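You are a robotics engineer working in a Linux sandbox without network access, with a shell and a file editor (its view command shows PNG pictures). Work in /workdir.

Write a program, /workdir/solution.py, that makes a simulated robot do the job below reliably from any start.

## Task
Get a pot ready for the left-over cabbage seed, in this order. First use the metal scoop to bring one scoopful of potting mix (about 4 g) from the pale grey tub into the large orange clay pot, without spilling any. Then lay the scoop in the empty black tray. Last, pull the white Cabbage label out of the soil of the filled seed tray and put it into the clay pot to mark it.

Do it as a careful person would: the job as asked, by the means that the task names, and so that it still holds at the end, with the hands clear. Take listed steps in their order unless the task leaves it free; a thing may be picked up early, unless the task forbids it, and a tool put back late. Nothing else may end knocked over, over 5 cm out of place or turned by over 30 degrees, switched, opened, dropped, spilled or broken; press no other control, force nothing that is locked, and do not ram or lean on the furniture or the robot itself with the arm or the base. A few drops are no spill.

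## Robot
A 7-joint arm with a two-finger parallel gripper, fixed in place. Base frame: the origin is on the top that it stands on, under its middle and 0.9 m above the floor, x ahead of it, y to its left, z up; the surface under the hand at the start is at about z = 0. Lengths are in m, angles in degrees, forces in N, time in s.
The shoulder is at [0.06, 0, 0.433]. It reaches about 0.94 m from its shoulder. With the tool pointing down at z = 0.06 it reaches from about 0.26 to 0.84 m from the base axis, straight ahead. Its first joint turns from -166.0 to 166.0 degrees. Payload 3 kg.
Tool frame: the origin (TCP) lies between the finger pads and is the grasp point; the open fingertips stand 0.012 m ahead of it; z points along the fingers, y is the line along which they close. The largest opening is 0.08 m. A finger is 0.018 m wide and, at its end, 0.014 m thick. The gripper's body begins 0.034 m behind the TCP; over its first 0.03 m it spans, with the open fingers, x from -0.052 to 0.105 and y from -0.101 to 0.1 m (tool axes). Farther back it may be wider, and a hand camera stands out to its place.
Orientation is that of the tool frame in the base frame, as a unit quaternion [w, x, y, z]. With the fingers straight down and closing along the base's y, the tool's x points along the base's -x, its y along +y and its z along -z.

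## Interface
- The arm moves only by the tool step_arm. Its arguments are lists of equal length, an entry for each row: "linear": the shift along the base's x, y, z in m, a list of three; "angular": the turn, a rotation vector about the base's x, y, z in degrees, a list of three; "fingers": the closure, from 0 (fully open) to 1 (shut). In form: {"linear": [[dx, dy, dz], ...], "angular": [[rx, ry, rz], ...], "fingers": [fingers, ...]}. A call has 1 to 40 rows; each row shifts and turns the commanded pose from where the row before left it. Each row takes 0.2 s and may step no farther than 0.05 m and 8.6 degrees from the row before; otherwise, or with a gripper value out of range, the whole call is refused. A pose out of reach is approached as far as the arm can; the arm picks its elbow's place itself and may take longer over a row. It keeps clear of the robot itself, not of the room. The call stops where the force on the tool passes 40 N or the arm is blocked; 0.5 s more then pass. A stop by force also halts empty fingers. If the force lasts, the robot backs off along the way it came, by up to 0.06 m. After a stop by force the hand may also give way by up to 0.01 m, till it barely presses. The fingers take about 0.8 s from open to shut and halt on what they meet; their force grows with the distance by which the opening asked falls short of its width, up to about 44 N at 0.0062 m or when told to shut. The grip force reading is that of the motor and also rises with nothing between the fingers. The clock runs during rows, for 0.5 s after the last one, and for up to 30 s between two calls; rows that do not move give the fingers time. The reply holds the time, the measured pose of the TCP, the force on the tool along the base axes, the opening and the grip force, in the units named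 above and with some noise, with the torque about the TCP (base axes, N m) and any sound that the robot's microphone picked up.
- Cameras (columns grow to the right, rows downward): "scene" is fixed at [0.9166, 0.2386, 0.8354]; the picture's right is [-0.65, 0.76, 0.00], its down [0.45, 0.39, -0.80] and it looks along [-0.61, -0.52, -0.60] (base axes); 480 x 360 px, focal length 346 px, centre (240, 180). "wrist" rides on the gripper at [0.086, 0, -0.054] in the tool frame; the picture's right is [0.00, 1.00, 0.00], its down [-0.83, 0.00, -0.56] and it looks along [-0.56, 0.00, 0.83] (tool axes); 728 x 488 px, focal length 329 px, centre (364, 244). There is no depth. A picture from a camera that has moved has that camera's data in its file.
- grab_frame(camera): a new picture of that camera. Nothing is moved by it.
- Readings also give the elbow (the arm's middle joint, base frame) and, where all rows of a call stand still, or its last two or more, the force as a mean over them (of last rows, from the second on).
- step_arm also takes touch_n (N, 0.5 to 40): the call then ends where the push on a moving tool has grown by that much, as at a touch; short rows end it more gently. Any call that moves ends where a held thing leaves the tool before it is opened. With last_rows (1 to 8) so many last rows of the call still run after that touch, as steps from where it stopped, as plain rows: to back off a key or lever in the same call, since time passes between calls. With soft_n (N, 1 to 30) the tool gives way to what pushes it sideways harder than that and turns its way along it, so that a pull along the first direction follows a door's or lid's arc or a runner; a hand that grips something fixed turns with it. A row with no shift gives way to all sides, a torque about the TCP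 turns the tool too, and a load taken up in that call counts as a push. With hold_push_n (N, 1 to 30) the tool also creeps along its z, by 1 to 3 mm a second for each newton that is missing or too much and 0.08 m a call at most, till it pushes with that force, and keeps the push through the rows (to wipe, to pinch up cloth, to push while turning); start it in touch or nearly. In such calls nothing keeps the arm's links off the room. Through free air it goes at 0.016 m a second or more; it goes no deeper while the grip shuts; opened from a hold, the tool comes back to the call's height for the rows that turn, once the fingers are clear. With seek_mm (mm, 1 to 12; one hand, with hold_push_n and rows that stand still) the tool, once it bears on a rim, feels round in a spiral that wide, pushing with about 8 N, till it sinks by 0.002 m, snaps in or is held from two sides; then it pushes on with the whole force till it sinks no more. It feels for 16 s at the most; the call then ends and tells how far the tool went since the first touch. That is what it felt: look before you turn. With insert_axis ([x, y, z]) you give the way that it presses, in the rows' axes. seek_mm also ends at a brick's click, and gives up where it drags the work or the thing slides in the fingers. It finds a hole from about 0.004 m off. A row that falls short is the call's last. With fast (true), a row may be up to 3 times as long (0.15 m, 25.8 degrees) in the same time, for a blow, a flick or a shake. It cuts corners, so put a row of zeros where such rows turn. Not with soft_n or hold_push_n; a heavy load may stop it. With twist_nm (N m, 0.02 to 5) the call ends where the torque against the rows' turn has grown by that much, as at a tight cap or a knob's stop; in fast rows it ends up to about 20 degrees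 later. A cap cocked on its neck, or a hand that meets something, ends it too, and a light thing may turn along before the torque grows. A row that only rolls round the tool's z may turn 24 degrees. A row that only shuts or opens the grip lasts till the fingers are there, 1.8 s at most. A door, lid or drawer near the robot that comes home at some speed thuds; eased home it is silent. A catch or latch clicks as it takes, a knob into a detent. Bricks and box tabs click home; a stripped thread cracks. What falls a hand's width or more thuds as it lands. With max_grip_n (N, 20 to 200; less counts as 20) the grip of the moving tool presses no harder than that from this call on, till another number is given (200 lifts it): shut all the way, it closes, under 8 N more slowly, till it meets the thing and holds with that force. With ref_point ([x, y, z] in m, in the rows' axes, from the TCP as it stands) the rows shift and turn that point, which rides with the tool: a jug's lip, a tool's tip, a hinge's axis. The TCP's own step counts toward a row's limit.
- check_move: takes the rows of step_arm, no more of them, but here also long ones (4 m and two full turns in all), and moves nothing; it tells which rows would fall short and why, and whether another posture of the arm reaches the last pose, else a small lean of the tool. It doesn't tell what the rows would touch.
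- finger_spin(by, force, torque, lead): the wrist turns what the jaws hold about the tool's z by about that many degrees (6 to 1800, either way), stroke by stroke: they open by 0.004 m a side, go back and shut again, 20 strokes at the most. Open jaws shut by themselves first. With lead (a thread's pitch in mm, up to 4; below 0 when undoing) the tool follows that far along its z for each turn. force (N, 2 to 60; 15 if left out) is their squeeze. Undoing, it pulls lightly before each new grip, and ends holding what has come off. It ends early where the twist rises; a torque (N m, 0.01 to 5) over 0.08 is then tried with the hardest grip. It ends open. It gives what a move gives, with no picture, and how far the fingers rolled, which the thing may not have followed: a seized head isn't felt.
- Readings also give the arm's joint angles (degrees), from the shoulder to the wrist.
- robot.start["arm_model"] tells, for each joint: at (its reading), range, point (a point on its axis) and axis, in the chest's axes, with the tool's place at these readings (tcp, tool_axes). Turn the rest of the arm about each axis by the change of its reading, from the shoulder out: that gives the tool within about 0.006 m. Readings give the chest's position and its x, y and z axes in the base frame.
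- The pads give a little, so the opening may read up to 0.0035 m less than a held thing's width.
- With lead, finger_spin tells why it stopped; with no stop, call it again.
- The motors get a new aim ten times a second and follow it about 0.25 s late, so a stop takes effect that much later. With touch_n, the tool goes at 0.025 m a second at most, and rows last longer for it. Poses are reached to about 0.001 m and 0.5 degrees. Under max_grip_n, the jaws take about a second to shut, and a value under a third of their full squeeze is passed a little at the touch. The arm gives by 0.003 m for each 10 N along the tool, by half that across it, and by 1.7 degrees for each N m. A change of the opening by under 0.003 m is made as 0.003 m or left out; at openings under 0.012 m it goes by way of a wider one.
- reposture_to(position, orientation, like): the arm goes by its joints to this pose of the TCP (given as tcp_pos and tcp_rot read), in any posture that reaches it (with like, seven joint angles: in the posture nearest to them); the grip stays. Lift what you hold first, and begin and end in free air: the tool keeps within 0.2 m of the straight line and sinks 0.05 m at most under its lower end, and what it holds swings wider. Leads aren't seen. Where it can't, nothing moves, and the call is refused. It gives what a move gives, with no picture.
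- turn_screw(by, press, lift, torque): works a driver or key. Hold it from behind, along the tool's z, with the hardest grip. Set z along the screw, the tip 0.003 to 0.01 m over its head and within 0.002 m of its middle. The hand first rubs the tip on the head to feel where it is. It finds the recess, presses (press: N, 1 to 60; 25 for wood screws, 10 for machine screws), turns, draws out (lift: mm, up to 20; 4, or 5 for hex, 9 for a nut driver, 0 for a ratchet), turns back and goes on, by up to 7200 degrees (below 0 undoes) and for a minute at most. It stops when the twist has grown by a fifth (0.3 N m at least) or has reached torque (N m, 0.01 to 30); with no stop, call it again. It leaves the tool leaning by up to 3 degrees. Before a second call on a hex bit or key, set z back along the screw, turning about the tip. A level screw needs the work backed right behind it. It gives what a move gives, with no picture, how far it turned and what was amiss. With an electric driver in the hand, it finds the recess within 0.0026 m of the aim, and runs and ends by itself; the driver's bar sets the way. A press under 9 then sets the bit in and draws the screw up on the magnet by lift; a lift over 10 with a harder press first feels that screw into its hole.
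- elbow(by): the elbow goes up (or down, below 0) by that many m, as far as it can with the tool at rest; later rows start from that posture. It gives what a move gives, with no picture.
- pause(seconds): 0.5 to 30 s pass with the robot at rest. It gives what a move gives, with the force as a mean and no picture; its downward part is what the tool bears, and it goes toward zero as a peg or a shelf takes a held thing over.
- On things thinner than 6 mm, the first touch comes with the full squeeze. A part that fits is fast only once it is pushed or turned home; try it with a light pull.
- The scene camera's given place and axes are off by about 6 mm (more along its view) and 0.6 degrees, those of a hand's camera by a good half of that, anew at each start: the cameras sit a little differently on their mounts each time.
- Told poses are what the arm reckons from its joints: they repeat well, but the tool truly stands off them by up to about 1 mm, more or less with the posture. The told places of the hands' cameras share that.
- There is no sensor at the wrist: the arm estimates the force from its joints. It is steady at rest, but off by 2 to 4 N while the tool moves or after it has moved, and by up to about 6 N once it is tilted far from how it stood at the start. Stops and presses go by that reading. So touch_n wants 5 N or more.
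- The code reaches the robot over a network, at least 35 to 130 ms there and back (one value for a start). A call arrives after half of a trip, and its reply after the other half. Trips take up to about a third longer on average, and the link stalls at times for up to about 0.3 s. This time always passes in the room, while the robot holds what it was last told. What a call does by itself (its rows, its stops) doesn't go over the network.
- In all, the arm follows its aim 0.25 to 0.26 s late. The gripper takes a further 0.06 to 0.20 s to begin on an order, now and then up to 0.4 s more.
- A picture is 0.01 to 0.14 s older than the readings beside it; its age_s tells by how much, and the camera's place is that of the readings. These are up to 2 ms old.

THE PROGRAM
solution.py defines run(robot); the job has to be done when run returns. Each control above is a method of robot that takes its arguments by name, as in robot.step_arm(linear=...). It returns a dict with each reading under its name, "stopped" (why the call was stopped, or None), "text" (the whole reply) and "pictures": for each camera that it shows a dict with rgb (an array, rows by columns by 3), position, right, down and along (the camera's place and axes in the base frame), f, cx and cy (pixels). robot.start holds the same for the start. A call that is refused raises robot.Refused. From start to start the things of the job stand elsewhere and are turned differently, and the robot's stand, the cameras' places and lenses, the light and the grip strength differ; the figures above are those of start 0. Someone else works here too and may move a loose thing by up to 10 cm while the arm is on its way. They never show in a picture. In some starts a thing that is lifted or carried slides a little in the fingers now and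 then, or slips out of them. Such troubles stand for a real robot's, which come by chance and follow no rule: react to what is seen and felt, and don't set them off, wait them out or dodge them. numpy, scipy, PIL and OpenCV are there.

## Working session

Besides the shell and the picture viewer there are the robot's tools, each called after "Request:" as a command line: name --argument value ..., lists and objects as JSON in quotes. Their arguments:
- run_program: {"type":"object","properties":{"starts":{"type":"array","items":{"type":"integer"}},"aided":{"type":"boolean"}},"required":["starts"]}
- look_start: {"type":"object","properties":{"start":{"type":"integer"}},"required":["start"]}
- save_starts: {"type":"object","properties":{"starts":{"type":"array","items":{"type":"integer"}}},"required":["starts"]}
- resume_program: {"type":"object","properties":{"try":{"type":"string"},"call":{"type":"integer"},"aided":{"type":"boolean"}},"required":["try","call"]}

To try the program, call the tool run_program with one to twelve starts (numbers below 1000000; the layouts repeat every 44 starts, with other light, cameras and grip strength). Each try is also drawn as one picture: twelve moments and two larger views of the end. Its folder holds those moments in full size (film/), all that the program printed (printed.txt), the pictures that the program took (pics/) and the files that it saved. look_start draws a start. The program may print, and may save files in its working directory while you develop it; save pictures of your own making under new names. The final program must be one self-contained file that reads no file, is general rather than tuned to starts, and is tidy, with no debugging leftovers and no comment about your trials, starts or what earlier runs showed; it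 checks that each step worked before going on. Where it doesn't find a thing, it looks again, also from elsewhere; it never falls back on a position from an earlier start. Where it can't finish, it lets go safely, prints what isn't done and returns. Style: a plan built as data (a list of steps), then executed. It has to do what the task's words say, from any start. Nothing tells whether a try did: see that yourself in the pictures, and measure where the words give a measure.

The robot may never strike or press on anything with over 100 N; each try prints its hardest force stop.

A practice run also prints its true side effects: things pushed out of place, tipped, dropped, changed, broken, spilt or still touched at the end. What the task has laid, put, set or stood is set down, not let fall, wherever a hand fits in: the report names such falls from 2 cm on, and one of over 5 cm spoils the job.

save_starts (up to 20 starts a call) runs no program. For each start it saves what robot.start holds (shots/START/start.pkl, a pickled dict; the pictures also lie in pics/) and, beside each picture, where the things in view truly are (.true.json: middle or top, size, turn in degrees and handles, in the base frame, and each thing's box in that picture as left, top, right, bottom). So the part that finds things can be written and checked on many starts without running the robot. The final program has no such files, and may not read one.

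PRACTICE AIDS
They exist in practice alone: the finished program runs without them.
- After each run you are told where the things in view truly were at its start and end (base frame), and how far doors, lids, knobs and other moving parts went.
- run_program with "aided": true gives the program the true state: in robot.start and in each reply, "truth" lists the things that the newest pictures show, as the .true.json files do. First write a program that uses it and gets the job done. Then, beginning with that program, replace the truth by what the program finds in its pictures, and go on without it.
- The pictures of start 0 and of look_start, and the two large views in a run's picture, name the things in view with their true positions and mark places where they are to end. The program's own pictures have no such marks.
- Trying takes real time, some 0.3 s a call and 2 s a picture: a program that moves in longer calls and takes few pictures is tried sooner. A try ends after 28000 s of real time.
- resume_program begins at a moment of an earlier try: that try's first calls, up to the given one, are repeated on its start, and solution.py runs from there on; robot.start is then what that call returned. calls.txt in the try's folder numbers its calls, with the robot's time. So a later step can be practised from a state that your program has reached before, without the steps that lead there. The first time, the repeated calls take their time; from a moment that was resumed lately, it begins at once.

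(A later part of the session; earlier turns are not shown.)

```bash
cd /workdir && cat src/30_motion.py src/40_views.py
```

```text
# ---------------------------------------------------------------- planning and moving

class Setback(Exception):
    """A step went wrong in a way that another attempt may mend."""


class Unreachable(Setback):
    """The arm cannot make a move."""


class Slipped(Setback):
    """What the hand held has left it."""


def dense(keys, step=0.04, angle=8.0):
    return [pose for start, end in zip(keys, keys[1:]) for pose in between(start, end, step, angle)]


def rows_along(path):
    """How many rows at full stride it takes to follow path[:][i]."""
    steps = [difference(start, end) for start, end in zip(path, path[1:])]
    return sum(np.maximum(np.linalg.norm(line, axis=-1) / 0.04, np.linalg.norm(spin, axis=-1) / 0.14)
               for line, spin in steps)


def rehearse(joints, index, path, scene, balls, gap):
    """Follow path[:][index] from each posture: costs (inf where it fails) and end postures."""
    cost, joints = np.zeros(len(joints)), joints.copy()
    for goals in path:
        live = np.flatnonzero(np.isfinite(cost))
        if not len(live):
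            break
        after, miss = follow(joints[live], goals[index[live]], 3)
        free, room = clearance(after, scene, balls), joint_room(after)
        stride = np.abs(after - joints[live]).max(axis=1)
        twist = (after[:, 2] / 150) ** 2 + (after[:, 4] / 200) ** 2 + np.exp(-np.abs(after[:, 1]) / 6) / 3
        strain = np.exp(-np.clip(free, 0, 1) / 0.012) + np.exp(-room / 8) + (stride / 30) ** 2 + twist
        fine = (miss < 1e-3) & (free > gap) & (room > 2.5) & (stride < 24)
        cost[live] += np.where(fine, strain / len(path), np.inf)
        joints[live] = after
    return cost, joints


def cheapest(cost, count):
    return np.argsort(cost)[:min(count, np.isfinite(cost).sum())]


@dataclass
class Moves:
    """Alternative moves: number i goes through keys[:][i]. Balls are what rides with the tool."""
    keys: list
    prices: np.ndarray = 0.0
    balls: list = ()
    gap: float = 0.003

    def __post_init__(self):
        self.keys = np.array(self.keys)
        self.prices = np.broadcast_to(self.prices, self.keys.shape[1])

    def __getitem__(self, i):
        return list(self.keys[:, i])

    def cost_from(self, joints, index, scene, lenience=0.0):
        path = dense([self.keys[0], *self.keys])
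        cost, after = rehearse(joints, index, path, scene, self.balls, max(self.gap - lenience, 0.001))
        return cost + self.prices[index], after

    def options(self, scene, near, tries):
        """Postures at the first key from which the move can be made: number, posture, cost, end posture."""
        tool = np.array(ARM_BALLS[7] + list(self.balls))
        free = (room_gap(carry(self.keys, tool[:, :3]), scene) - tool[:, 3]).min(axis=(0, 2))
        fit = np.flatnonzero(free > self.gap)
        if not len(fit):
            return fit, np.zeros((0, 7)), np.zeros(0), np.zeros((0, 7))
        index, joints = postures(self.keys[0, fit], max(3, tries // len(fit)), near)
        cost, after = self.cost_from(joints, fit[index], scene)
        best = cheapest(cost, len(cost))
        return fit[index[best]], joints[best], cost[best], after[best]

    def possible(self, scene, near, tries):
        """The numbers of the moves that can be made, cheapest first, and their costs."""
        index, _, cost, _ = self.options(scene, near, tries)
        first = np.sort(np.unique(index, return_index=True)[1])
        return index[first], cost[first]

    def onward(self, joints, scene):
        """Costs, by posture and move, of going straight to the move and making it."""
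        source, index = np.divmod(np.arange(len(joints) * len(self.prices)), len(self.prices))
        link = [frames(joints)[source, 7], self.keys[0, index]]
        cost, there = rehearse(joints[source], np.arange(len(index)), dense(link), scene, self.balls, self.gap)
        live = np.isfinite(cost)
        cost[live] += self.cost_from(there[live], index[live], scene)[0]
        return (cost + rows_along(link) / 150).reshape(len(joints), -1)


def ranked(cost, after, then, scene, count):
    """The cheapest of some plans, with the cost of going on from their end postures."""
    best = cheapest(cost, count)
    if then is None or not len(best):
        return best
    return best[cheapest(cost[best] + then.onward(after[best], scene).min(axis=1), count)]


def steered(start, goals, detours):
    """Tool poses that lead the arm from a posture toward each goal posture, by way of a detour."""
    middles = np.clip((start + goals) / 2 + detours, JOINT_LOW + 10, JOINT_HIGH - 10)
    joints, way = np.tile(start, (len(goals), 1)), []
    for target in (middles, goals):
        for left in range(int(np.abs(target - joints).max() / 10) + 2, 0, -1):
            way.append(frames(joints + (target - joints) / left)[:, 7])
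            joints = follow(joints, way[-1], 2)[0]
    return way


class Arm:
    """The robot's controls, in terms of poses."""

    def __init__(self, robot):
        self.robot = robot
        self.reading = robot.start
        self.aim = self.pose
        self.fingers = 1.0 - round(min(self.opening, 0.08) / 0.08, 2)
        self.held = []
        self.chance = np.random.default_rng(1)

    @property
    def pose(self):
        pose = shift(*self.reading['tcp_pos'])
        pose[:3, :3] = Rotation.from_quat(np.roll(self.reading['tcp_rot'], -1)).as_matrix()
        return pose

    @property
    def joints(self):
        return np.array(self.reading['joint angles'], float)

    @property
    def opening(self):
        return self.reading['gripper_width']

    def note(self, reading):
        self.reading = reading
        stopped = reading['stopped'] or ''
        if stopped or 'is now the measured' in reading['text']:
            self.aim = self.pose
        if self.held and ('left the tool' in stopped or self.opening < 0.0003):
            self.held = []
            raise Slipped('it slipped out of the fingers')
        return stopped

    def rows(self, path):
        line, spin = difference(np.array([self.aim] + path[:-1]), np.array(path))
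        return dict(linear=line.tolist(), angular=np.degrees(spin).tolist(), fingers=[self.fingers] * len(path))

    def move(self, keys, step=0.04, angle=8.0, **limits):
        """Go through the poses in straight lines. With touch_n, tells whether something was met."""
        path = dense([self.aim, *keys], step, angle)
        for first in range(0, len(path), 40):
            part = path[first:first + 40]
            rows, self.aim = self.rows(part), part[-1]
            stopped = self.note(self.robot.step_arm(**rows, **limits))
            if stopped and 'touch_n' in limits:
                return True
            if stopped:
                raise Setback(f'the arm stopped: {stopped}')
        if np.linalg.norm(self.pose[:3, 3] - path[-1][:3, 3]) > 0.012:
            raise Setback('the arm fell short of its aim')
        return False

    def open(self, width):
        self.held = []
        self.set_fingers(1.0 - width / 0.08)

    def set_fingers(self, closure):
        self.fingers = closure
        self.note(self.robot.step_arm(**self.rows([self.aim])))

    def wait(self, seconds):
        self.note(self.robot.pause(seconds=seconds))

    def glide(self, moves, scene):
        """Go gently, in a straight line, to the first pose of the cheapest move. Gives its number."""
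        for number in cheapest(moves.onward(self.joints[None], scene)[0], 4):
            if self.within_reach(moves[number]):
                self.move(moves[number][:1], 0.025, 5)
                return number
        raise Unreachable('there is no straight way there')

    def approach(self, moves, scene, then=None, tries=900):
        """Choose a move that leaves one of then possible, and travel to its first pose. Gives its number."""
        index, goals, cost, after = moves.options(scene, self.joints, tries)
        cost = cost + np.linalg.norm(goals - self.joints, axis=1) / 800
        best = ranked(cost, after, then, scene, 80)
        if not len(best):
            raise Unreachable('it is out of reach')
        index, goals = index[best], goals[best]
        for sway in (0, 25, 40, 40, 55, 55):
            some = np.arange(len(goals)) if not sway else np.arange(160) % min(len(goals), 40)
            way = steered(self.joints, goals[some], self.chance.normal(0, sway, (len(some), 7)))
            balls = finger_balls(self.opening) + self.held
            gap = min(0.02, clearance(self.joints[None], scene, balls)[0] - 0.002)
            cost, there = rehearse(np.tile(self.joints, (len(some), 1)), np.arange(len(some)), way, scene, balls, gap)
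            own, after = moves.cost_from(there, index[some], scene)
            cost = cost + own + rows_along([self.aim] + way) / (80 if self.held else 150)
            for best in ranked(cost, after, then, scene, 16)[:4]:
                travel, number = self.thinned([poses[best] for poses in way]), index[some[best]]
                if self.within_reach(travel + moves[number][1:]):
                    self.move(travel)
                    if self.within_reach(moves[number]) and np.isfinite(
                            moves.cost_from(self.joints[None], np.array([number]), scene, 0.003)[0][0]):
                        return number
                    break
        raise Unreachable('no way there was found for the arm')

    def thinned(self, way):
        """The way without the poses that lie less than a row beyond the one before."""
        kept = [self.aim]
        for pose, ahead in zip(way, way[1:]):
            if rows_along([kept[-1], ahead]) > 1:
                kept.append(pose)
        return kept[1:] + way[-1:]

    def within_reach(self, keys):
        try:
            return 'would fall short' not in self.robot.check_move(**self.rows(dense([self.aim, *keys], 1, 90)[:40]))
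        except self.robot.Refused:
            return True


# ---------------------------------------------------------------- pictures

def corners(low, high):
    return np.array(list(product(*zip(low, high))))


def white_of(picture):
    """The colour of the whitest things in a picture, which always shows the white fingers."""
    pixels = picture['rgb'].reshape(-1, 3)
    least = pixels.min(axis=1)
    return np.median(pixels[least >= np.percentile(least, 94)], axis=0)


def edge_field(lab, blur):
    """Edges as complex numbers at twice the angle of their normal, measured against their surroundings."""
    smooth = cv2.GaussianBlur(lab, (0, 0), blur)
    edges = (((cv2.Sobel(smooth, -1, 1, 0) + 1j * cv2.Sobel(smooth, -1, 0, 1)) * (blur / 8)) ** 2).sum(axis=-1)
    strength = np.abs(edges).astype(np.float32)
    return edges / (0.4 * strength + cv2.GaussianBlur(strength, (0, 0), 2.5 * blur) + 0.4)


def planes(numbers):
    return np.stack([numbers.real, numbers.imag], axis=-1).astype(np.float32)


class View:
    """A picture of the hand's camera; mount is the correction to the camera's told pose."""

    def __init__(self, picture, white, mount):
        self.rgb = np.ascontiguousarray(picture['rgb'])
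        self.told = shift(*picture['position'])
        axes = np.column_stack([picture[axis] for axis in ('right', 'down', 'along')])
        self.told[:3, :3] = Rotation.from_matrix(axes).as_matrix()
        self.mount, self.focal = mount, picture['f']
        self.centre = np.array([picture['cx'], picture['cy']]) - 0.5
        self.tool = self.told @ inverse(HAND_CAMERA)
        self.lab = cv2.cvtColor(np.minimum(self.rgb / white * 0.9, 1).astype(np.float32), cv2.COLOR_RGB2Lab)
        self.clear = np.pad(np.ones(np.array(self.rgb.shape[:2]) - 6, np.float32), 3)
        self.fields = {}

    def hide_robot(self, opening):
        for side in (-1, 1):
            near = side * (opening / 2 - 0.001)
            self.hide(carry(self.tool, np.vstack([corners((-0.01, near, -0.01), (0.01, near + side * 0.017, 0.014)),
                                                  corners((-0.012, near, -0.034), (0.012, near + side * 0.03, -0.02))])))
        self.hide(corners((-0.195, -0.125, 0.07), (0.15, 0.215, 0.1)))
        return self

    @property
    def camera(self):
        return self.told @ self.mount

    def project(self, points):
        """Pixels of points, as complex numbers: column + row * 1j."""
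        local = (points - self.camera[:3, 3]) @ self.camera[:3, :3]
        depth = np.maximum(local[..., 2], 0.01)
        return (local[..., 0] + 1j * local[..., 1]) * (self.focal / depth) + complex(*self.centre)

    def outline(self, points):
        """Mask of the convex outline of some points."""
        mask = np.zeros(self.clear.shape, np.uint8)
        pixels = self.project(points[(points - self.camera[:3, 3]) @ self.camera[:3, 2] > 0.01])
        if len(pixels) > 2:
            hull = cv2.convexHull(np.column_stack([pixels.real, pixels.imag]).round().astype(np.int32))
            cv2.fillConvexPoly(mask, hull, 1)
        return mask

    def hide(self, points):
        self.clear *= 1 - cv2.dilate(self.outline(points), np.ones((7, 7), np.uint8))

    def sample(self, image, pixels):
        """Values of an image at pixels; zero outside it."""
        flat = pixels.reshape(-1, pixels.shape[-1]).astype(np.complex64)
        values = cv2.remap(image, flat.real.copy(), flat.imag.copy(), cv2.INTER_LINEAR)
        return values.reshape(pixels.shape + image.shape[2:])

    def edges(self, blur):
        if blur not in self.fields:
            self.fields[blur] = planes(edge_field(self.lab, blur))
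        return self.fields[blur]

    def tinted(self, tint):
        if tint not in self.fields:
            self.fields[tint] = tint(*cv2.split(cv2.GaussianBlur(self.lab, (0, 0), 1.5))).astype(np.float32)
        return self.fields[tint]
```

```bash
cd /workdir && cat src/50_find.py
```

```text
# ---------------------------------------------------------------- finding things by their outlines and colours

def ramp(values, zero, one):
    return np.clip((values - zero) / (one - zero), 0, 1)


def anything(light, red, yellow):
    return np.ones_like(light)


def orange(light, red, yellow):
    return ramp(red, 9, 17) * ramp(yellow, 6, 14)


def green(light, red, yellow):
    return ramp(red, -2, -8)


def pale(light, red, yellow):
    return ramp(light, 35, 52) * ramp(np.hypot(red, yellow - 2), 14, 8)


def silver(light, red, yellow):
    return ramp(light, 25, 45) * ramp(np.hypot(red - 1, yellow + 2), 13, 7)


def black(light, red, yellow):
    return ramp(light, 52, 42) * ramp(light, -10, 12) * ramp(red + yellow, 7, 2)


def brown(light, red, yellow):
    return ramp(light, 52, 44) * ramp(light, 12, 19) * ramp(red + yellow, 6, 12)


def wire(points, radius=0.0):
    """Edges along a line of points, as rows: place, direction and the offset of the outline from the line."""
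    points = np.array(points, float)
    steps = np.diff(points, axis=0)
    radius = np.broadcast_to(radius, len(points))
    return np.column_stack([points[:-1] + steps / 2, steps / np.linalg.norm(steps, axis=1, keepdims=True),
                            (radius[:-1] + radius[1:]) / 2])


def ring(radius, height, count=48):
    return np.array([unit(angle) * radius + [0, 0, height] for angle in np.linspace(0, 360, count + 1)])


def rectangle(half_length, half_width, height, spacing=0.015, rounding=0.015):
    sides = []
    for quarter, (out, along) in enumerate(2 * [(half_length, half_width), (half_width, half_length)]):
        ends = [(out, side * (along - rounding), height) for side in (-1, 1)]
        sides.append(wire(carry(turn('z', 90 * quarter), np.linspace(*ends, int(2 * along / spacing)))))
    return np.vstack(sides)


@dataclass
class Look:
    """How a thing shows: its edges, points of its skin with their tint, and how it may lie on the bench."""
    edges: np.ndarray
    skin: np.ndarray
    tint: object
    freedom: tuple
    yaws: tuple = (0,)
    rest: np.ndarray = field(default_factory=shift)


def vessel_look(shape, tint):
    rim, height = shape['rim'], shape['height']
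    edges = np.vstack([wire(ring(rim, height - 0.001)), wire(ring(rim - shape['wall'], height, 24))])
    return Look(edges, ring(rim - shape['wall'] / 2 - 0.002, height - 0.002, 24), tint,
                (0.004, 0.004, 0, 0, 0, 0))


def tray_look(half_length, half_width, height, floor, tint):
    skin = np.array(list(product(np.linspace(-1, 1, 12) * (half_length - 0.03),
                                 np.linspace(-1, 1, 6) * (half_width - 0.03), [floor])))
    return Look(rectangle(half_length, half_width, height), skin, tint,
                (0.004, 0.004, 0, 0, 0, 1), np.arange(0, 180, 1.5))


def scoop_look():
    along = np.r_[np.linspace(0, 0.108, 14), 0.114, 0.119, 0.123, 0.127, 0.129, 0.13]
    x = np.linspace(-0.012, -0.076, 13)
    axis, radius = np.column_stack([x, 0 * x, np.interp(-x, -HANDLE[:, 0], HANDLE[:, 1])]), np.interp(-x, -HANDLE[:, 0], HANDLE[:, 2])
    butt = [(-0.078 - 0.006 * np.cos(angle), 0.0106 * np.sin(angle), 0.002) for angle in np.linspace(-1.2, 1.2, 4)]
    edges = [wire(bowl_point(along, -1)), wire(bowl_point(along, 1)), wire(axis, radius), wire(axis, -radius), wire(butt),
             wire(np.linspace(bowl_point(0, -1), bowl_point(0, 1), 13))]
    skin = np.vstack([bowl_point(np.linspace(0.015, 0.1, 5)[:, None], np.linspace(-0.8, 0.8, 4)).reshape(-1, 3), axis[::2]])
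    return Look(np.vstack(edges), skin, silver,
                (0.004, 0.004, 0, 10, 0, 3), np.arange(0, 360, 4), shift(z=SCOOP_REST[2, 3]))


def label_look():
    lines = [((0, -0.009, 0), (0, 0.009, 0))] + [((0, y, -0.004), (0, y, -0.054)) for y in (-0.012, 0.012)]
    skin = np.array(list(product([0], (-0.007, 0, 0.007), np.linspace(-0.006, -0.052, 6))))
    return Look(np.vstack([wire(np.linspace(*line, 11)) for line in lines]), skin, pale,
                (0.003, 0.003, 0, 0, 0, 15), np.arange(0, 180, 15), shift(z=LABEL_TOP))


LOOKS = {'tub': vessel_look(VESSELS['tub'], pale), 'pot': vessel_look(VESSELS['pot'], orange),
         'green pot': vessel_look(VESSELS['green pot'], green), 'scoop': scoop_look(), 'label': label_look(),
         'tray': tray_look(*TRAY_HALF[:2], TRAY_HEIGHT, 0.03, black),
         'seed tray': tray_look(0.262, 0.1305, SEED_TRAY_HEIGHT, SEED_TRAY_HEIGHT, brown)}


def agreement(look, poses, views, blur):
    """For each pose: how well edges and tint agree with the views, and how many whole views that rests on."""
    places = carry(poses, look.edges[:, :3])
    ahead = places + look.edges[:, 3:6] @ np.swapaxes(poses[:, :3, :3], 1, 2) * 0.001
    edge, seen, tint, shown = np.zeros((4, len(poses)))
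    for view in views:
        pixels = view.project(places)
        normal = (view.project(ahead) - pixels) * 1j
        normal /= np.abs(normal) + 1e-9
        depth = np.maximum((places - view.camera[:3, 3]) @ view.camera[:3, 2], 0.01)
        pixels = pixels + normal * look.edges[:, 6] * view.focal / depth
        clear = view.sample(view.clear, pixels)
        edge += (clear * (view.sample(view.edges(blur), pixels) * planes(normal ** 2)).sum(axis=-1)).mean(axis=1)
        seen += clear.mean(axis=1)
        pixels = view.project(carry(poses, look.skin))
        clear = view.sample(view.clear, pixels)
        tint += (clear * view.sample(view.tinted(look.tint), pixels)).mean(axis=1)
        shown += clear.mean(axis=1)
    return edge / (seen + 0.08), tint / (shown + 0.02), seen


@dataclass
class Fit:
    pose: np.ndarray
    edge: float
    tint: float
    seen: float

    def holds(self, seen):
        return self.edge > 0.38 and self.edge + self.tint > 1.15 and self.seen > seen


def fitted(look, pose, views, freedom=None, frame=None, blurs=(2, 2, 2, 1, 1, 1, 1, 1), count=160):
    """The pose near a given one that agrees best with the views; it is free to shift and turn in a frame."""
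    if frame is None:
        frame = levelled(pose)
    rng = np.random.default_rng(0)
    middle, spread = np.zeros(6), np.diag(np.array(freedom or look.freedom, float))
    for blur in blurs:
        amounts = middle + rng.normal(size=(count, len(spread))) @ spread
        amounts[0] = middle
        edge, tint, _ = agreement(look, frame @ nudges(amounts) @ inverse(frame) @ pose, views, blur)
        best = amounts[np.argsort(-edge - tint)[:count // 10]]
        spread = np.vstack([(best - middle) * np.sqrt(0.6 / len(best)), spread * 0.35])
        middle = best.mean(axis=0)
    pose = frame @ nudges(middle) @ inverse(frame) @ pose
    return Fit(pose, *(value[0] for value in agreement(look, pose[None], views, blurs[-1])))


def candidates(look, views, area, reach, count, cell=0.004):
    """The likeliest poses within reach (x, y) of an area's middle, by correlation with plan views."""
    places = carry(look.rest, np.vstack([look.edges[:, :3], look.skin]))
    normals = look.edges[:, 3:6] @ look.rest[:3, :3].T @ [1j, -1, 0]
    spots = places @ [1, 1j, 0] + np.pad(normals * look.edges[:, 6], (0, len(look.skin)))
    heights = np.round(places[:, 2] / 0.008) * 0.008
    pad, half = int(np.abs(spots).max() / cell) + 1, (np.array(reach) / cell).astype(int)
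    x, y = np.meshgrid(*(np.arange(-size, size + 1) * cell for size in half + pad))

    def plan(height):
        total = np.zeros(x.shape + (4,), np.float32)
        for view in views:
            pixels = view.project(carry(area, np.dstack([x, y, 0 * x + height])))
            edges = cv2.GaussianBlur(planes(edge_field(view.sample(view.lab, pixels), 0.7)), (0, 0), 0.7)
            clear = cv2.erode(view.sample(view.clear, pixels), None)
            total += np.dstack([edges, view.sample(view.tinted(look.tint), pixels), 0 * x + 1]) * clear[..., None]
        return cv2.split(total / (total[..., 3:] + 0.3))

    plans = {height: plan(height) for height in np.unique(heights)}
    best, best_yaw = np.full((2, *x[pad:-pad, pad:-pad].shape), -np.inf)
    for yaw in look.yaws:
        spin = np.exp(1j * np.radians(yaw))
        score = np.zeros(best.shape, np.float32)
        for i, (spot, height) in enumerate(zip(np.round(spots * spin / cell) + pad * (1 + 1j), heights)):
            window = tuple(slice(int(first), int(first) + size) for first, size in zip((spot.imag, spot.real), best.shape))
            if i < len(normals):
                weight = (normals[i] * spin) ** 2 / len(normals)
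                score += plans[height][0][window] * float(weight.real) + plans[height][1][window] * float(weight.imag)
            else:
                score += plans[height][2][window] * (0.6 / len(look.skin))
        best_yaw[score > best] = yaw
        best = np.maximum(best, score)
    peaks = np.argwhere(best == cv2.dilate(best, np.ones((7, 7))))
    return [area @ placed((*(peak[::-1] - half) * cell, 0), best_yaw[tuple(peak)]) @ look.rest
            for peak in peaks[np.argsort(-best[tuple(peaks.T)])[:count]]]


def found(look, views, area, reach, known=None):
    """The best fit in an area. A pose known from before is kept unless another is clearly better."""
    fits = [(fitted(look, pose, views), 0.0) for pose in candidates(look, views, area, reach, 5)]
    if known is not None:
        fits.append((fitted(look, known, views), 0.2))
    return max(fits, key=lambda entry: entry[0].edge + entry[0].tint + entry[1])[0]


def camera_mount(view):
    """The correction to the camera's told pose, from where the open fingers show in a picture."""
    lines = np.array([  # edges of one finger in the tool frame (mm)
        [(8.8, 49, -6.2), (8.8, 49, 6.5)], [(8, 48.1, -6.5), (-8, 48.3, -6.5)], [(-8.8, 40.8, -6.4), (-8.8, 47.8, -6.4)],
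        [(5, 42, 11.1), (5, 54, 11.1)], [(8.8, 53.9, -6.2), (8.8, 53.5, 6.5)], [(8.8, 55.4, -7.1), (10.5, 65, -23.7)],
        [(8.8, 48, -7.3), (10.5, 57.2, -23.8)], [(-8.8, 48.3, -6.5), (-10.5, 56.5, -21.2)]]) / 1000
    edges = np.vstack([wire(np.linspace(*line * [1, side, 1], 9)) for line in lines for side in (-1, 1)])
    look = Look(edges, edges[:1, :3], anything, (0.003, 0.003, 0.005, 0, 0, 0.2))
    fit = fitted(look, view.tool, [view], frame=view.told, blurs=(8, 8, 4, 4, 4, 2, 2, 2, 1, 1, 1, 1), count=400)
    return inverse(view.told) @ view.tool @ inverse(fit.pose) @ view.told if fit.edge > 0.4 else np.eye(4)


def scoop_in_hand(view, grip):
    """The held scoop's pose, which may have slid or swung away from a known grip."""
    look, pose = replace(LOOKS['scoop'], tint=anything), view.tool @ inverse(grip)
    frame = shift(*view.tool[:3, 3] - pose[:3, 3]) @ pose
    best = None
    for swing in (0, 6, -6, 12, 18, 26):
        fit = fitted(look, frame @ turn('y', swing) @ inverse(frame) @ pose, [view], (0.003, 0.0007, 0.0015, 4, 2.5, 0.7),
                     frame, blurs=(4, 4, 4, 2, 2, 2, 1, 1, 1), count=240)
        best = fit if best is None or fit.edge > best.edge else best
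        if best.edge > 0.68:
            break
    return best


def load_of(view, scoop):
    """Grams of mix that show in the bowl, and the share of them that lies at the lip."""
    x = np.arange(0, 0.126, 0.0007)
    floor = carry(scoop, bowl_point(x[:, None], np.linspace(-0.7, 0.7, 80)) + [0, 0, GRAIN_WIDTH / 2])
    pixels = view.project(floor)
    left, right = view.project(carry(scoop, [(0.001, y, BOWL[0, 2]) for y in (0.03, -0.03)]))
    shown = (pixels.imag > 1) & (((pixels - left) / (right - left)).imag < -0.017)
    light = view.sample(view.lab[..., 0], pixels) * shown
    bright = np.percentile(light[shown], 80)
    bare = np.maximum(cv2.morphologyEx(light, cv2.MORPH_CLOSE, np.ones((71, 31))), 0.7 * bright)
    grain = np.median(np.r_[light[shown & (light < 0.42 * bare)], [0.18 * bright] * 100])
    dark = shown * ramp((light - grain) / (bare - grain), 0.27, 0.13)
    sight = floor - view.camera[:3, 3]
    sight /= np.linalg.norm(sight, axis=-1, keepdims=True)
    area = np.abs((np.cross(*np.gradient(floor, axis=(0, 1))) * sight).sum(axis=-1))
    grams = (dark * area).sum(axis=1) * MIX_PER_AREA
    return grams.sum(), grams[x > 0.108].sum() / (grams.sum() + 0.1)


def label_shows_in(view, pot):
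    """Whether something long and pale lies inside the pot."""
    shape = VESSELS['pot']
    inside = view.outline(carry(pot, ring(shape['rim'] - shape['wall'] - 0.004, shape['height']))) * view.clear
    light, red, yellow = cv2.split(view.lab)
    mask = (inside > 0) & (np.hypot(red, yellow) < 0.45 * light) & (light > 22)
    outlines = cv2.findContours(mask.astype(np.uint8), cv2.RETR_EXTERNAL, cv2.CHAIN_APPROX_SIMPLE)[0]
    longest = max((max(cv2.minAreaRect(outline)[1]) for outline in outlines), default=0)
    return longest / view.focal * np.linalg.norm(view.camera[:3, 3] - pot[:3, 3]) > 0.03
```

```bash
cd /workdir && cat src/60_moves.py
```

```text
# ---------------------------------------------------------------- grips and paths

def lifted(poses, *heights):
    return [shift(z=height) @ poses for height in heights]


def riding(balls, grip):
    """A held thing's balls in the tool frame; a grip is the tool's pose in the thing's frame."""
    return np.column_stack([carry(inverse(grip), balls[:, :3]), balls[:, 3]]).tolist()


def handle_grip(back, lean, roll, flip, shallow=0.0):
    return shift(-back, 0, 0.001) @ turn('x', roll) @ shift(z=shallow) @ turn('y', -lean) @ turn('z', flip) @ DOWN


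def dip_of(grip):
    """The angle by which the fingers point down across the scoop's length."""
    return np.degrees(np.arctan2(np.hypot(*grip[1:3, 2]), grip[0, 2]))


def working_grips():
    """Grips from behind, in which the hand's camera looks into the bowl."""
    choices = list(product((0.05, 0.043), (57, 53), (0, -11, 11, -22, 22)))
    return (np.array([handle_grip(back, lean, roll, 180) for back, lean, roll in choices]),
            np.array([(0.05 - back) * 20 + (57 - lean) / 20 + abs(roll) / 80 for back, lean, roll in choices]))


def fetching_grips():
    """Any grip on the handle's straight part, which serves to set the scoop elsewhere."""
    choices = list(product((0.054, 0.068), (-35, -15, 0, 25, 50), range(0, 360, 10), (0, 180), (0, 0.003)))
    return (np.array([handle_grip(*choice) for choice in choices]),
            np.array([4 * (back - 0.054) + abs(lean) / 300 + 30 * shallow for back, lean, _, _, shallow in choices]))


def label_grips():
    """Pinches of the label's faces at a top corner; a slight skew gains reach."""
    choices = list(product((-1, 1), range(10, 91, 10), (0, -3, 3, -6, 6, -9, 9), (0, 180), (0.004, 0.008, 0.012)))
    grips = [shift(0, -side * aside, aside / 2 - 0.01) @ turn('z', side * 90 + skew) @ turn('y', dip + 90)
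             @ turn('z', flip) for side, dip, skew, flip, aside in choices]
    return np.array(grips), np.array([(skew / 7) ** 2 + aside * 40 + (90 - dip) / 200
                                      for _, dip, skew, _, aside in choices])


# A path of the scoop lists, for its lip: the way ahead of a vessel's axis, the height, the pitch and the roll.
def hovering(shape):
    """Nose up over a vessel, where the camera sees the rim on both sides of the handle."""
    return 0.06, shape['height'] + 0.065, -10, 0


def digging_path(height):
    """In along the bowl's own length, so as not to shove the tub; then up, and far back to spread the mix."""
    return [hovering(VESSELS['tub']), (0, 0.16, 45, 0), (-0.005, 0.122, 52, 0),
            (-0.005, height + 0.038, 52, 0), (0.025, height, 52, 0), (0.027, 0.05, 44, 0), (0.027, 0.08, 34, 0),
            (0.025, 0.14, 20, 0), (0.02, 0.18, -5, 0), (0.02, 0.21, -15, 0), (0.02, 0.28, -30, 0), (0.02, 0.28, -48, 0)]


def pouring_path(shape, side):
    """The lip curls up and keeps mix back, so the scoop is rolled over as well as tipped."""
    path = [(0.01, 0.05, -8, 0), (0, 0.01, 18, 0), (0, -0.008, 35, 0), (0.012, -0.022, 47, 30),
            (0.015, -0.022, 47, 140), (0.015, 0.06, 47, 140)]
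    return [hovering(shape)] + [(ahead, shape['height'] + height, pitch, side * roll)
                                for ahead, height, pitch, roll in path]


def scoop_moves(paths, place, grip):
    """Each of the paths at a place, from every side that faces the robot."""
    yaws = heading(place[:3, 3] - SHOULDER) + np.arange(-105, 106, 15)
    keys = [[placed(place[:3, 3], yaw) @ placed((ahead, 0, height), 0, pitch) @ shift(*-SCOOP_LIP) @ turn('x', roll) @ grip
             for ahead, height, pitch, roll in path] for yaw, path in product(yaws, paths)]
    return Moves(np.swapaxes(keys, 0, 1), 0.0, finger_balls(0.022), gap=0.008)


def pouring_moves(scene, name, grip):
    return scoop_moves([pouring_path(VESSELS[name], side) for side in (-1, 1)], scene[name], grip)


def looking_moves(target, bearing, back, height):
    """Poses that show a target clear of the fingers, from above and back along a bearing."""
    tools, prices = [], []
    for swing, part, roll in product((0, -15, 15), (1, 0.75, 1.25), range(0, 360, 45)):
        eye = target - unit(bearing + swing) * back * part + [0, 0, height]
        dip = np.degrees(np.arctan2(height, back * part))
        tools.append(placed(eye, bearing + swing, dip + 90) @ turn('z', roll) @ turn('x', -8) @ inverse(HAND_CAMERA))
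        prices.append(abs(swing) / 150 + abs(part - 1) / 3)
    return Moves([tools], np.array(prices), finger_balls(0.08), gap=0.03)


def scoop_room(poses, scene):
    """Distance from scoops in these poses to the things around them, the bench left aside."""
    points = carry(np.array(poses), SCOOP_BALLS[:, :3])
    return (things_gap(points, scene) - SCOOP_BALLS[:, 3]).min(axis=-1)


def headroom(poses, scene):
    """The least room that scoops have while they are lifted straight up."""
    return scoop_room(lifted(poses, 0.02, 0.05, 0.08, 0.11), scene).min(axis=0)


def on_bench(poses, scene):
    """Whether scoops in these poses lie between things that stand on the bench, and so away from its edges."""
    feet = [ring(0.13, 0), carry(scene['scoop'], SCOOP_BALLS[:, :3])]
    feet += [carry(scene[name], corners(-TRAY_HALF, TRAY_HALF)) for name in ('tray', 'seed tray')]
    sides = ConvexHull(np.vstack(feet)[:, :2]).equations
    bowl = carry(poses, [(0, 0, 0), (0.08, 0, 0)])[..., :2]
    return (bowl @ sides[:, :2].T + sides[:, 2] < 0.001).all(axis=(-1, -2))


def route_is_free(route, scene):
    poses = np.array(dense(route, 0.02))
    room = scoop_room(poses, scene).min()
    return on_bench(poses, scene).all() and room > min(0.012, scoop_room(route[0], scene) - 0.002)


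def grasping_moves(poses, grips, prices):
    tools = (poses[:, None] @ grips).reshape(-1, 4, 4)
    return Moves(lifted(tools, 0.11, 0.04, 0), np.tile(prices, len(poses)), finger_balls(0.044), gap=0.002)


def taking_moves(scene):
    return grasping_moves(scene['scoop'][None], *working_grips())


def regrasp_places(scene, near):
    """Free places between the stand and the tub where the scoop can be given a working grip, and their costs."""
    toward = shift(SHOULDER[0]) @ turn('z', heading(scene['tub'][:3, 3] - SHOULDER))
    spots = np.random.default_rng(0).uniform([0.15, -0.25, 0, 0, 0, -180], [0.6, 0.25, 0, 0, 0, 180], (12000, 6))
    poses = toward @ nudges(spots) @ inverse(SCOOP_MIDDLE) @ SCOOP_REST
    poses = poses[on_bench(poses, scene) & (scoop_room(poses, scene) > 0.02)][:1200]
    room = headroom(poses, scene)
    poses, room = poses[room > 0.02], room[room > 0.02]
    moves = grasping_moves(poses, working_grips()[0][:1], [0.0])
    index, cost = replace(moves, gap=0.004).possible(scene, near, 2500)
    return poses[index[cost < 0.6]], (cost + np.exp(-room[index] / 0.02))[cost < 0.6]


def fetching_moves(scene, near):
    """Take the scoop any way that suits and set it down for a working grip."""
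    scoop = scene['scoop']
    grips, prices = fetching_grips()
    index, prices = grasping_moves(scoop[None], grips, prices).possible(scene, near, 900)
    grips, prices = grips[index[prices < 1]][:30], prices[prices < 1][:30]
    places, costs = regrasp_places(scene, near)
    if not len(grips) or not len(places):
        raise Unreachable('the handle lies out of reach')
    costs = costs + rows_along([scoop, places]) / 60
    routes = []
    for i, lift in product(cheapest(costs, 60), (0.015, 0.15)):
        route = [scoop, shift(z=lift) @ scoop, *lifted(places[i], lift, 0.012, 0.001)]
        if route_is_free(route, scene):
            routes.append((route, costs[i] + lift * 5))
    choices = list(product(zip(grips, prices), sorted(routes, key=lambda route: route[1])[:24]))
    keys = [lifted(scoop @ grip, 0.11, 0.04) + [pose @ grip for pose in route] + lifted(route[-1] @ grip, 0.11)
            for (grip, _), (route, _) in choices]
    if not choices:
        raise Unreachable('the scoop cannot be lifted here')
    prices = np.array([price + cost for (_, price), (_, cost) in choices])
    return Moves(np.swapaxes(keys, 0, 1), prices, finger_balls(0.044), gap=0.002)


def drawing_moves(scene, near):
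    """Press the shut fingers into the bowl and draw the scoop out to where its handle lies free."""
    scoop = scene['scoop']
    floor = levelled(scoop) @ shift(z=BOWL[:, 3].min())
    presses = np.array([floor @ placed((x, 0, 0), toward, lean) @ turn('z', spin)
                        @ shift(z=0.012 + 0.007 * np.tan(np.radians(lean))) @ DOWN for x, lean, toward, spin
                        in product((0.05, 0.07), (10, 22, 33), range(0, 360, 20), (0, -25, 25, 180))])
    hand = [(0, y, -0.02, 0.012) for y in (-0.012, 0.012)]
    index, costs = Moves(lifted(presses, 0.09, 0), 0.0, hand, gap=0.004).possible(scene, near, 1500)
    pulls = []
    for bearing, length in product(range(0, 360, 15), (0.07, 0.1, 0.13, 0.16)):
        pull = shift(*unit(bearing) * length)
        handle = carry(pull @ scoop, [(-0.04, 0, 0.04)])[0]
        cramp = max(0, 0.3 - np.hypot(*(handle - SHOULDER)[:2])) + max(0, 0.1 - things_gap(handle, scene))
        if route_is_free([scoop, pull @ scoop], scene):
            pulls.append((pull, 15 * cramp + 2 * length))
    choices = list(product(index[:30], sorted(pulls, key=lambda pull: pull[1])[:16]))
    if not choices:
        raise Unreachable('the scoop lies out of reach')
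    keys = [lifted(presses[i], 0.09, 0.012, 0) + lifted(pull @ presses[i], 0, 0.11) for i, (pull, _) in choices]
    return Moves(np.swapaxes(keys, 0, 1), np.array([price for _, (_, price) in choices]), hand, gap=0.004)


def laying_moves(scene, grip):
    """A scoop that has sagged in the fingers meets the floor with its lip and swings back as it is lowered."""
    poses = np.array([scene['tray'] @ placed((x, y, TRAY_FLOOR), yaw) @ inverse(SCOOP_MIDDLE) @ SCOOP_REST
                      for x, y, yaw in product(np.linspace(-0.12, 0.12, 7), (-0.03, 0, 0.03), range(0, 360, 15))])
    room = scoop_room(poses, scene)
    poses, room = poses[room > 0.02], room[room > 0.02]
    tools = poses @ grip @ turn('y', min(0.0, dip_of(grip) - 32))
    return Moves(lifted(tools, 0.15, 0.07, 0.014, 0.001), np.exp(-room / 0.025), finger_balls(0.04), gap=0.002)


def pulling_moves(scene):
    grips, prices = label_grips()
    return Moves(lifted(scene['label'] @ grips, 0.06, 0.045, 0.03, 0.015, 0), prices, finger_balls(0.026))


def planting_moves(scene, grip):
    """The label as deep in the pot as the hand allows."""
    turns = [placed((0, 0, 0), yaw, pitch, roll) @ shift(z=0.05) @ grip
             for yaw, pitch, roll in product(range(0, 360, 20), (0, -20, 20), range(-75, 76, 15))]
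    choices = list(product(np.arange(0.066, 0.125, 0.007), [tool for tool in turns if tool[2, 2] < -0.7]))
    tools = np.array([scene['pot'] @ shift(z=height) @ tool for height, tool in choices])
    return Moves(lifted(tools, 0.12, 0.07, 0.02, 0), np.array([height * 40 for height, _ in choices]),
                 finger_balls(0.014) + riding(LABEL_BALLS, grip), gap=0.005)
```

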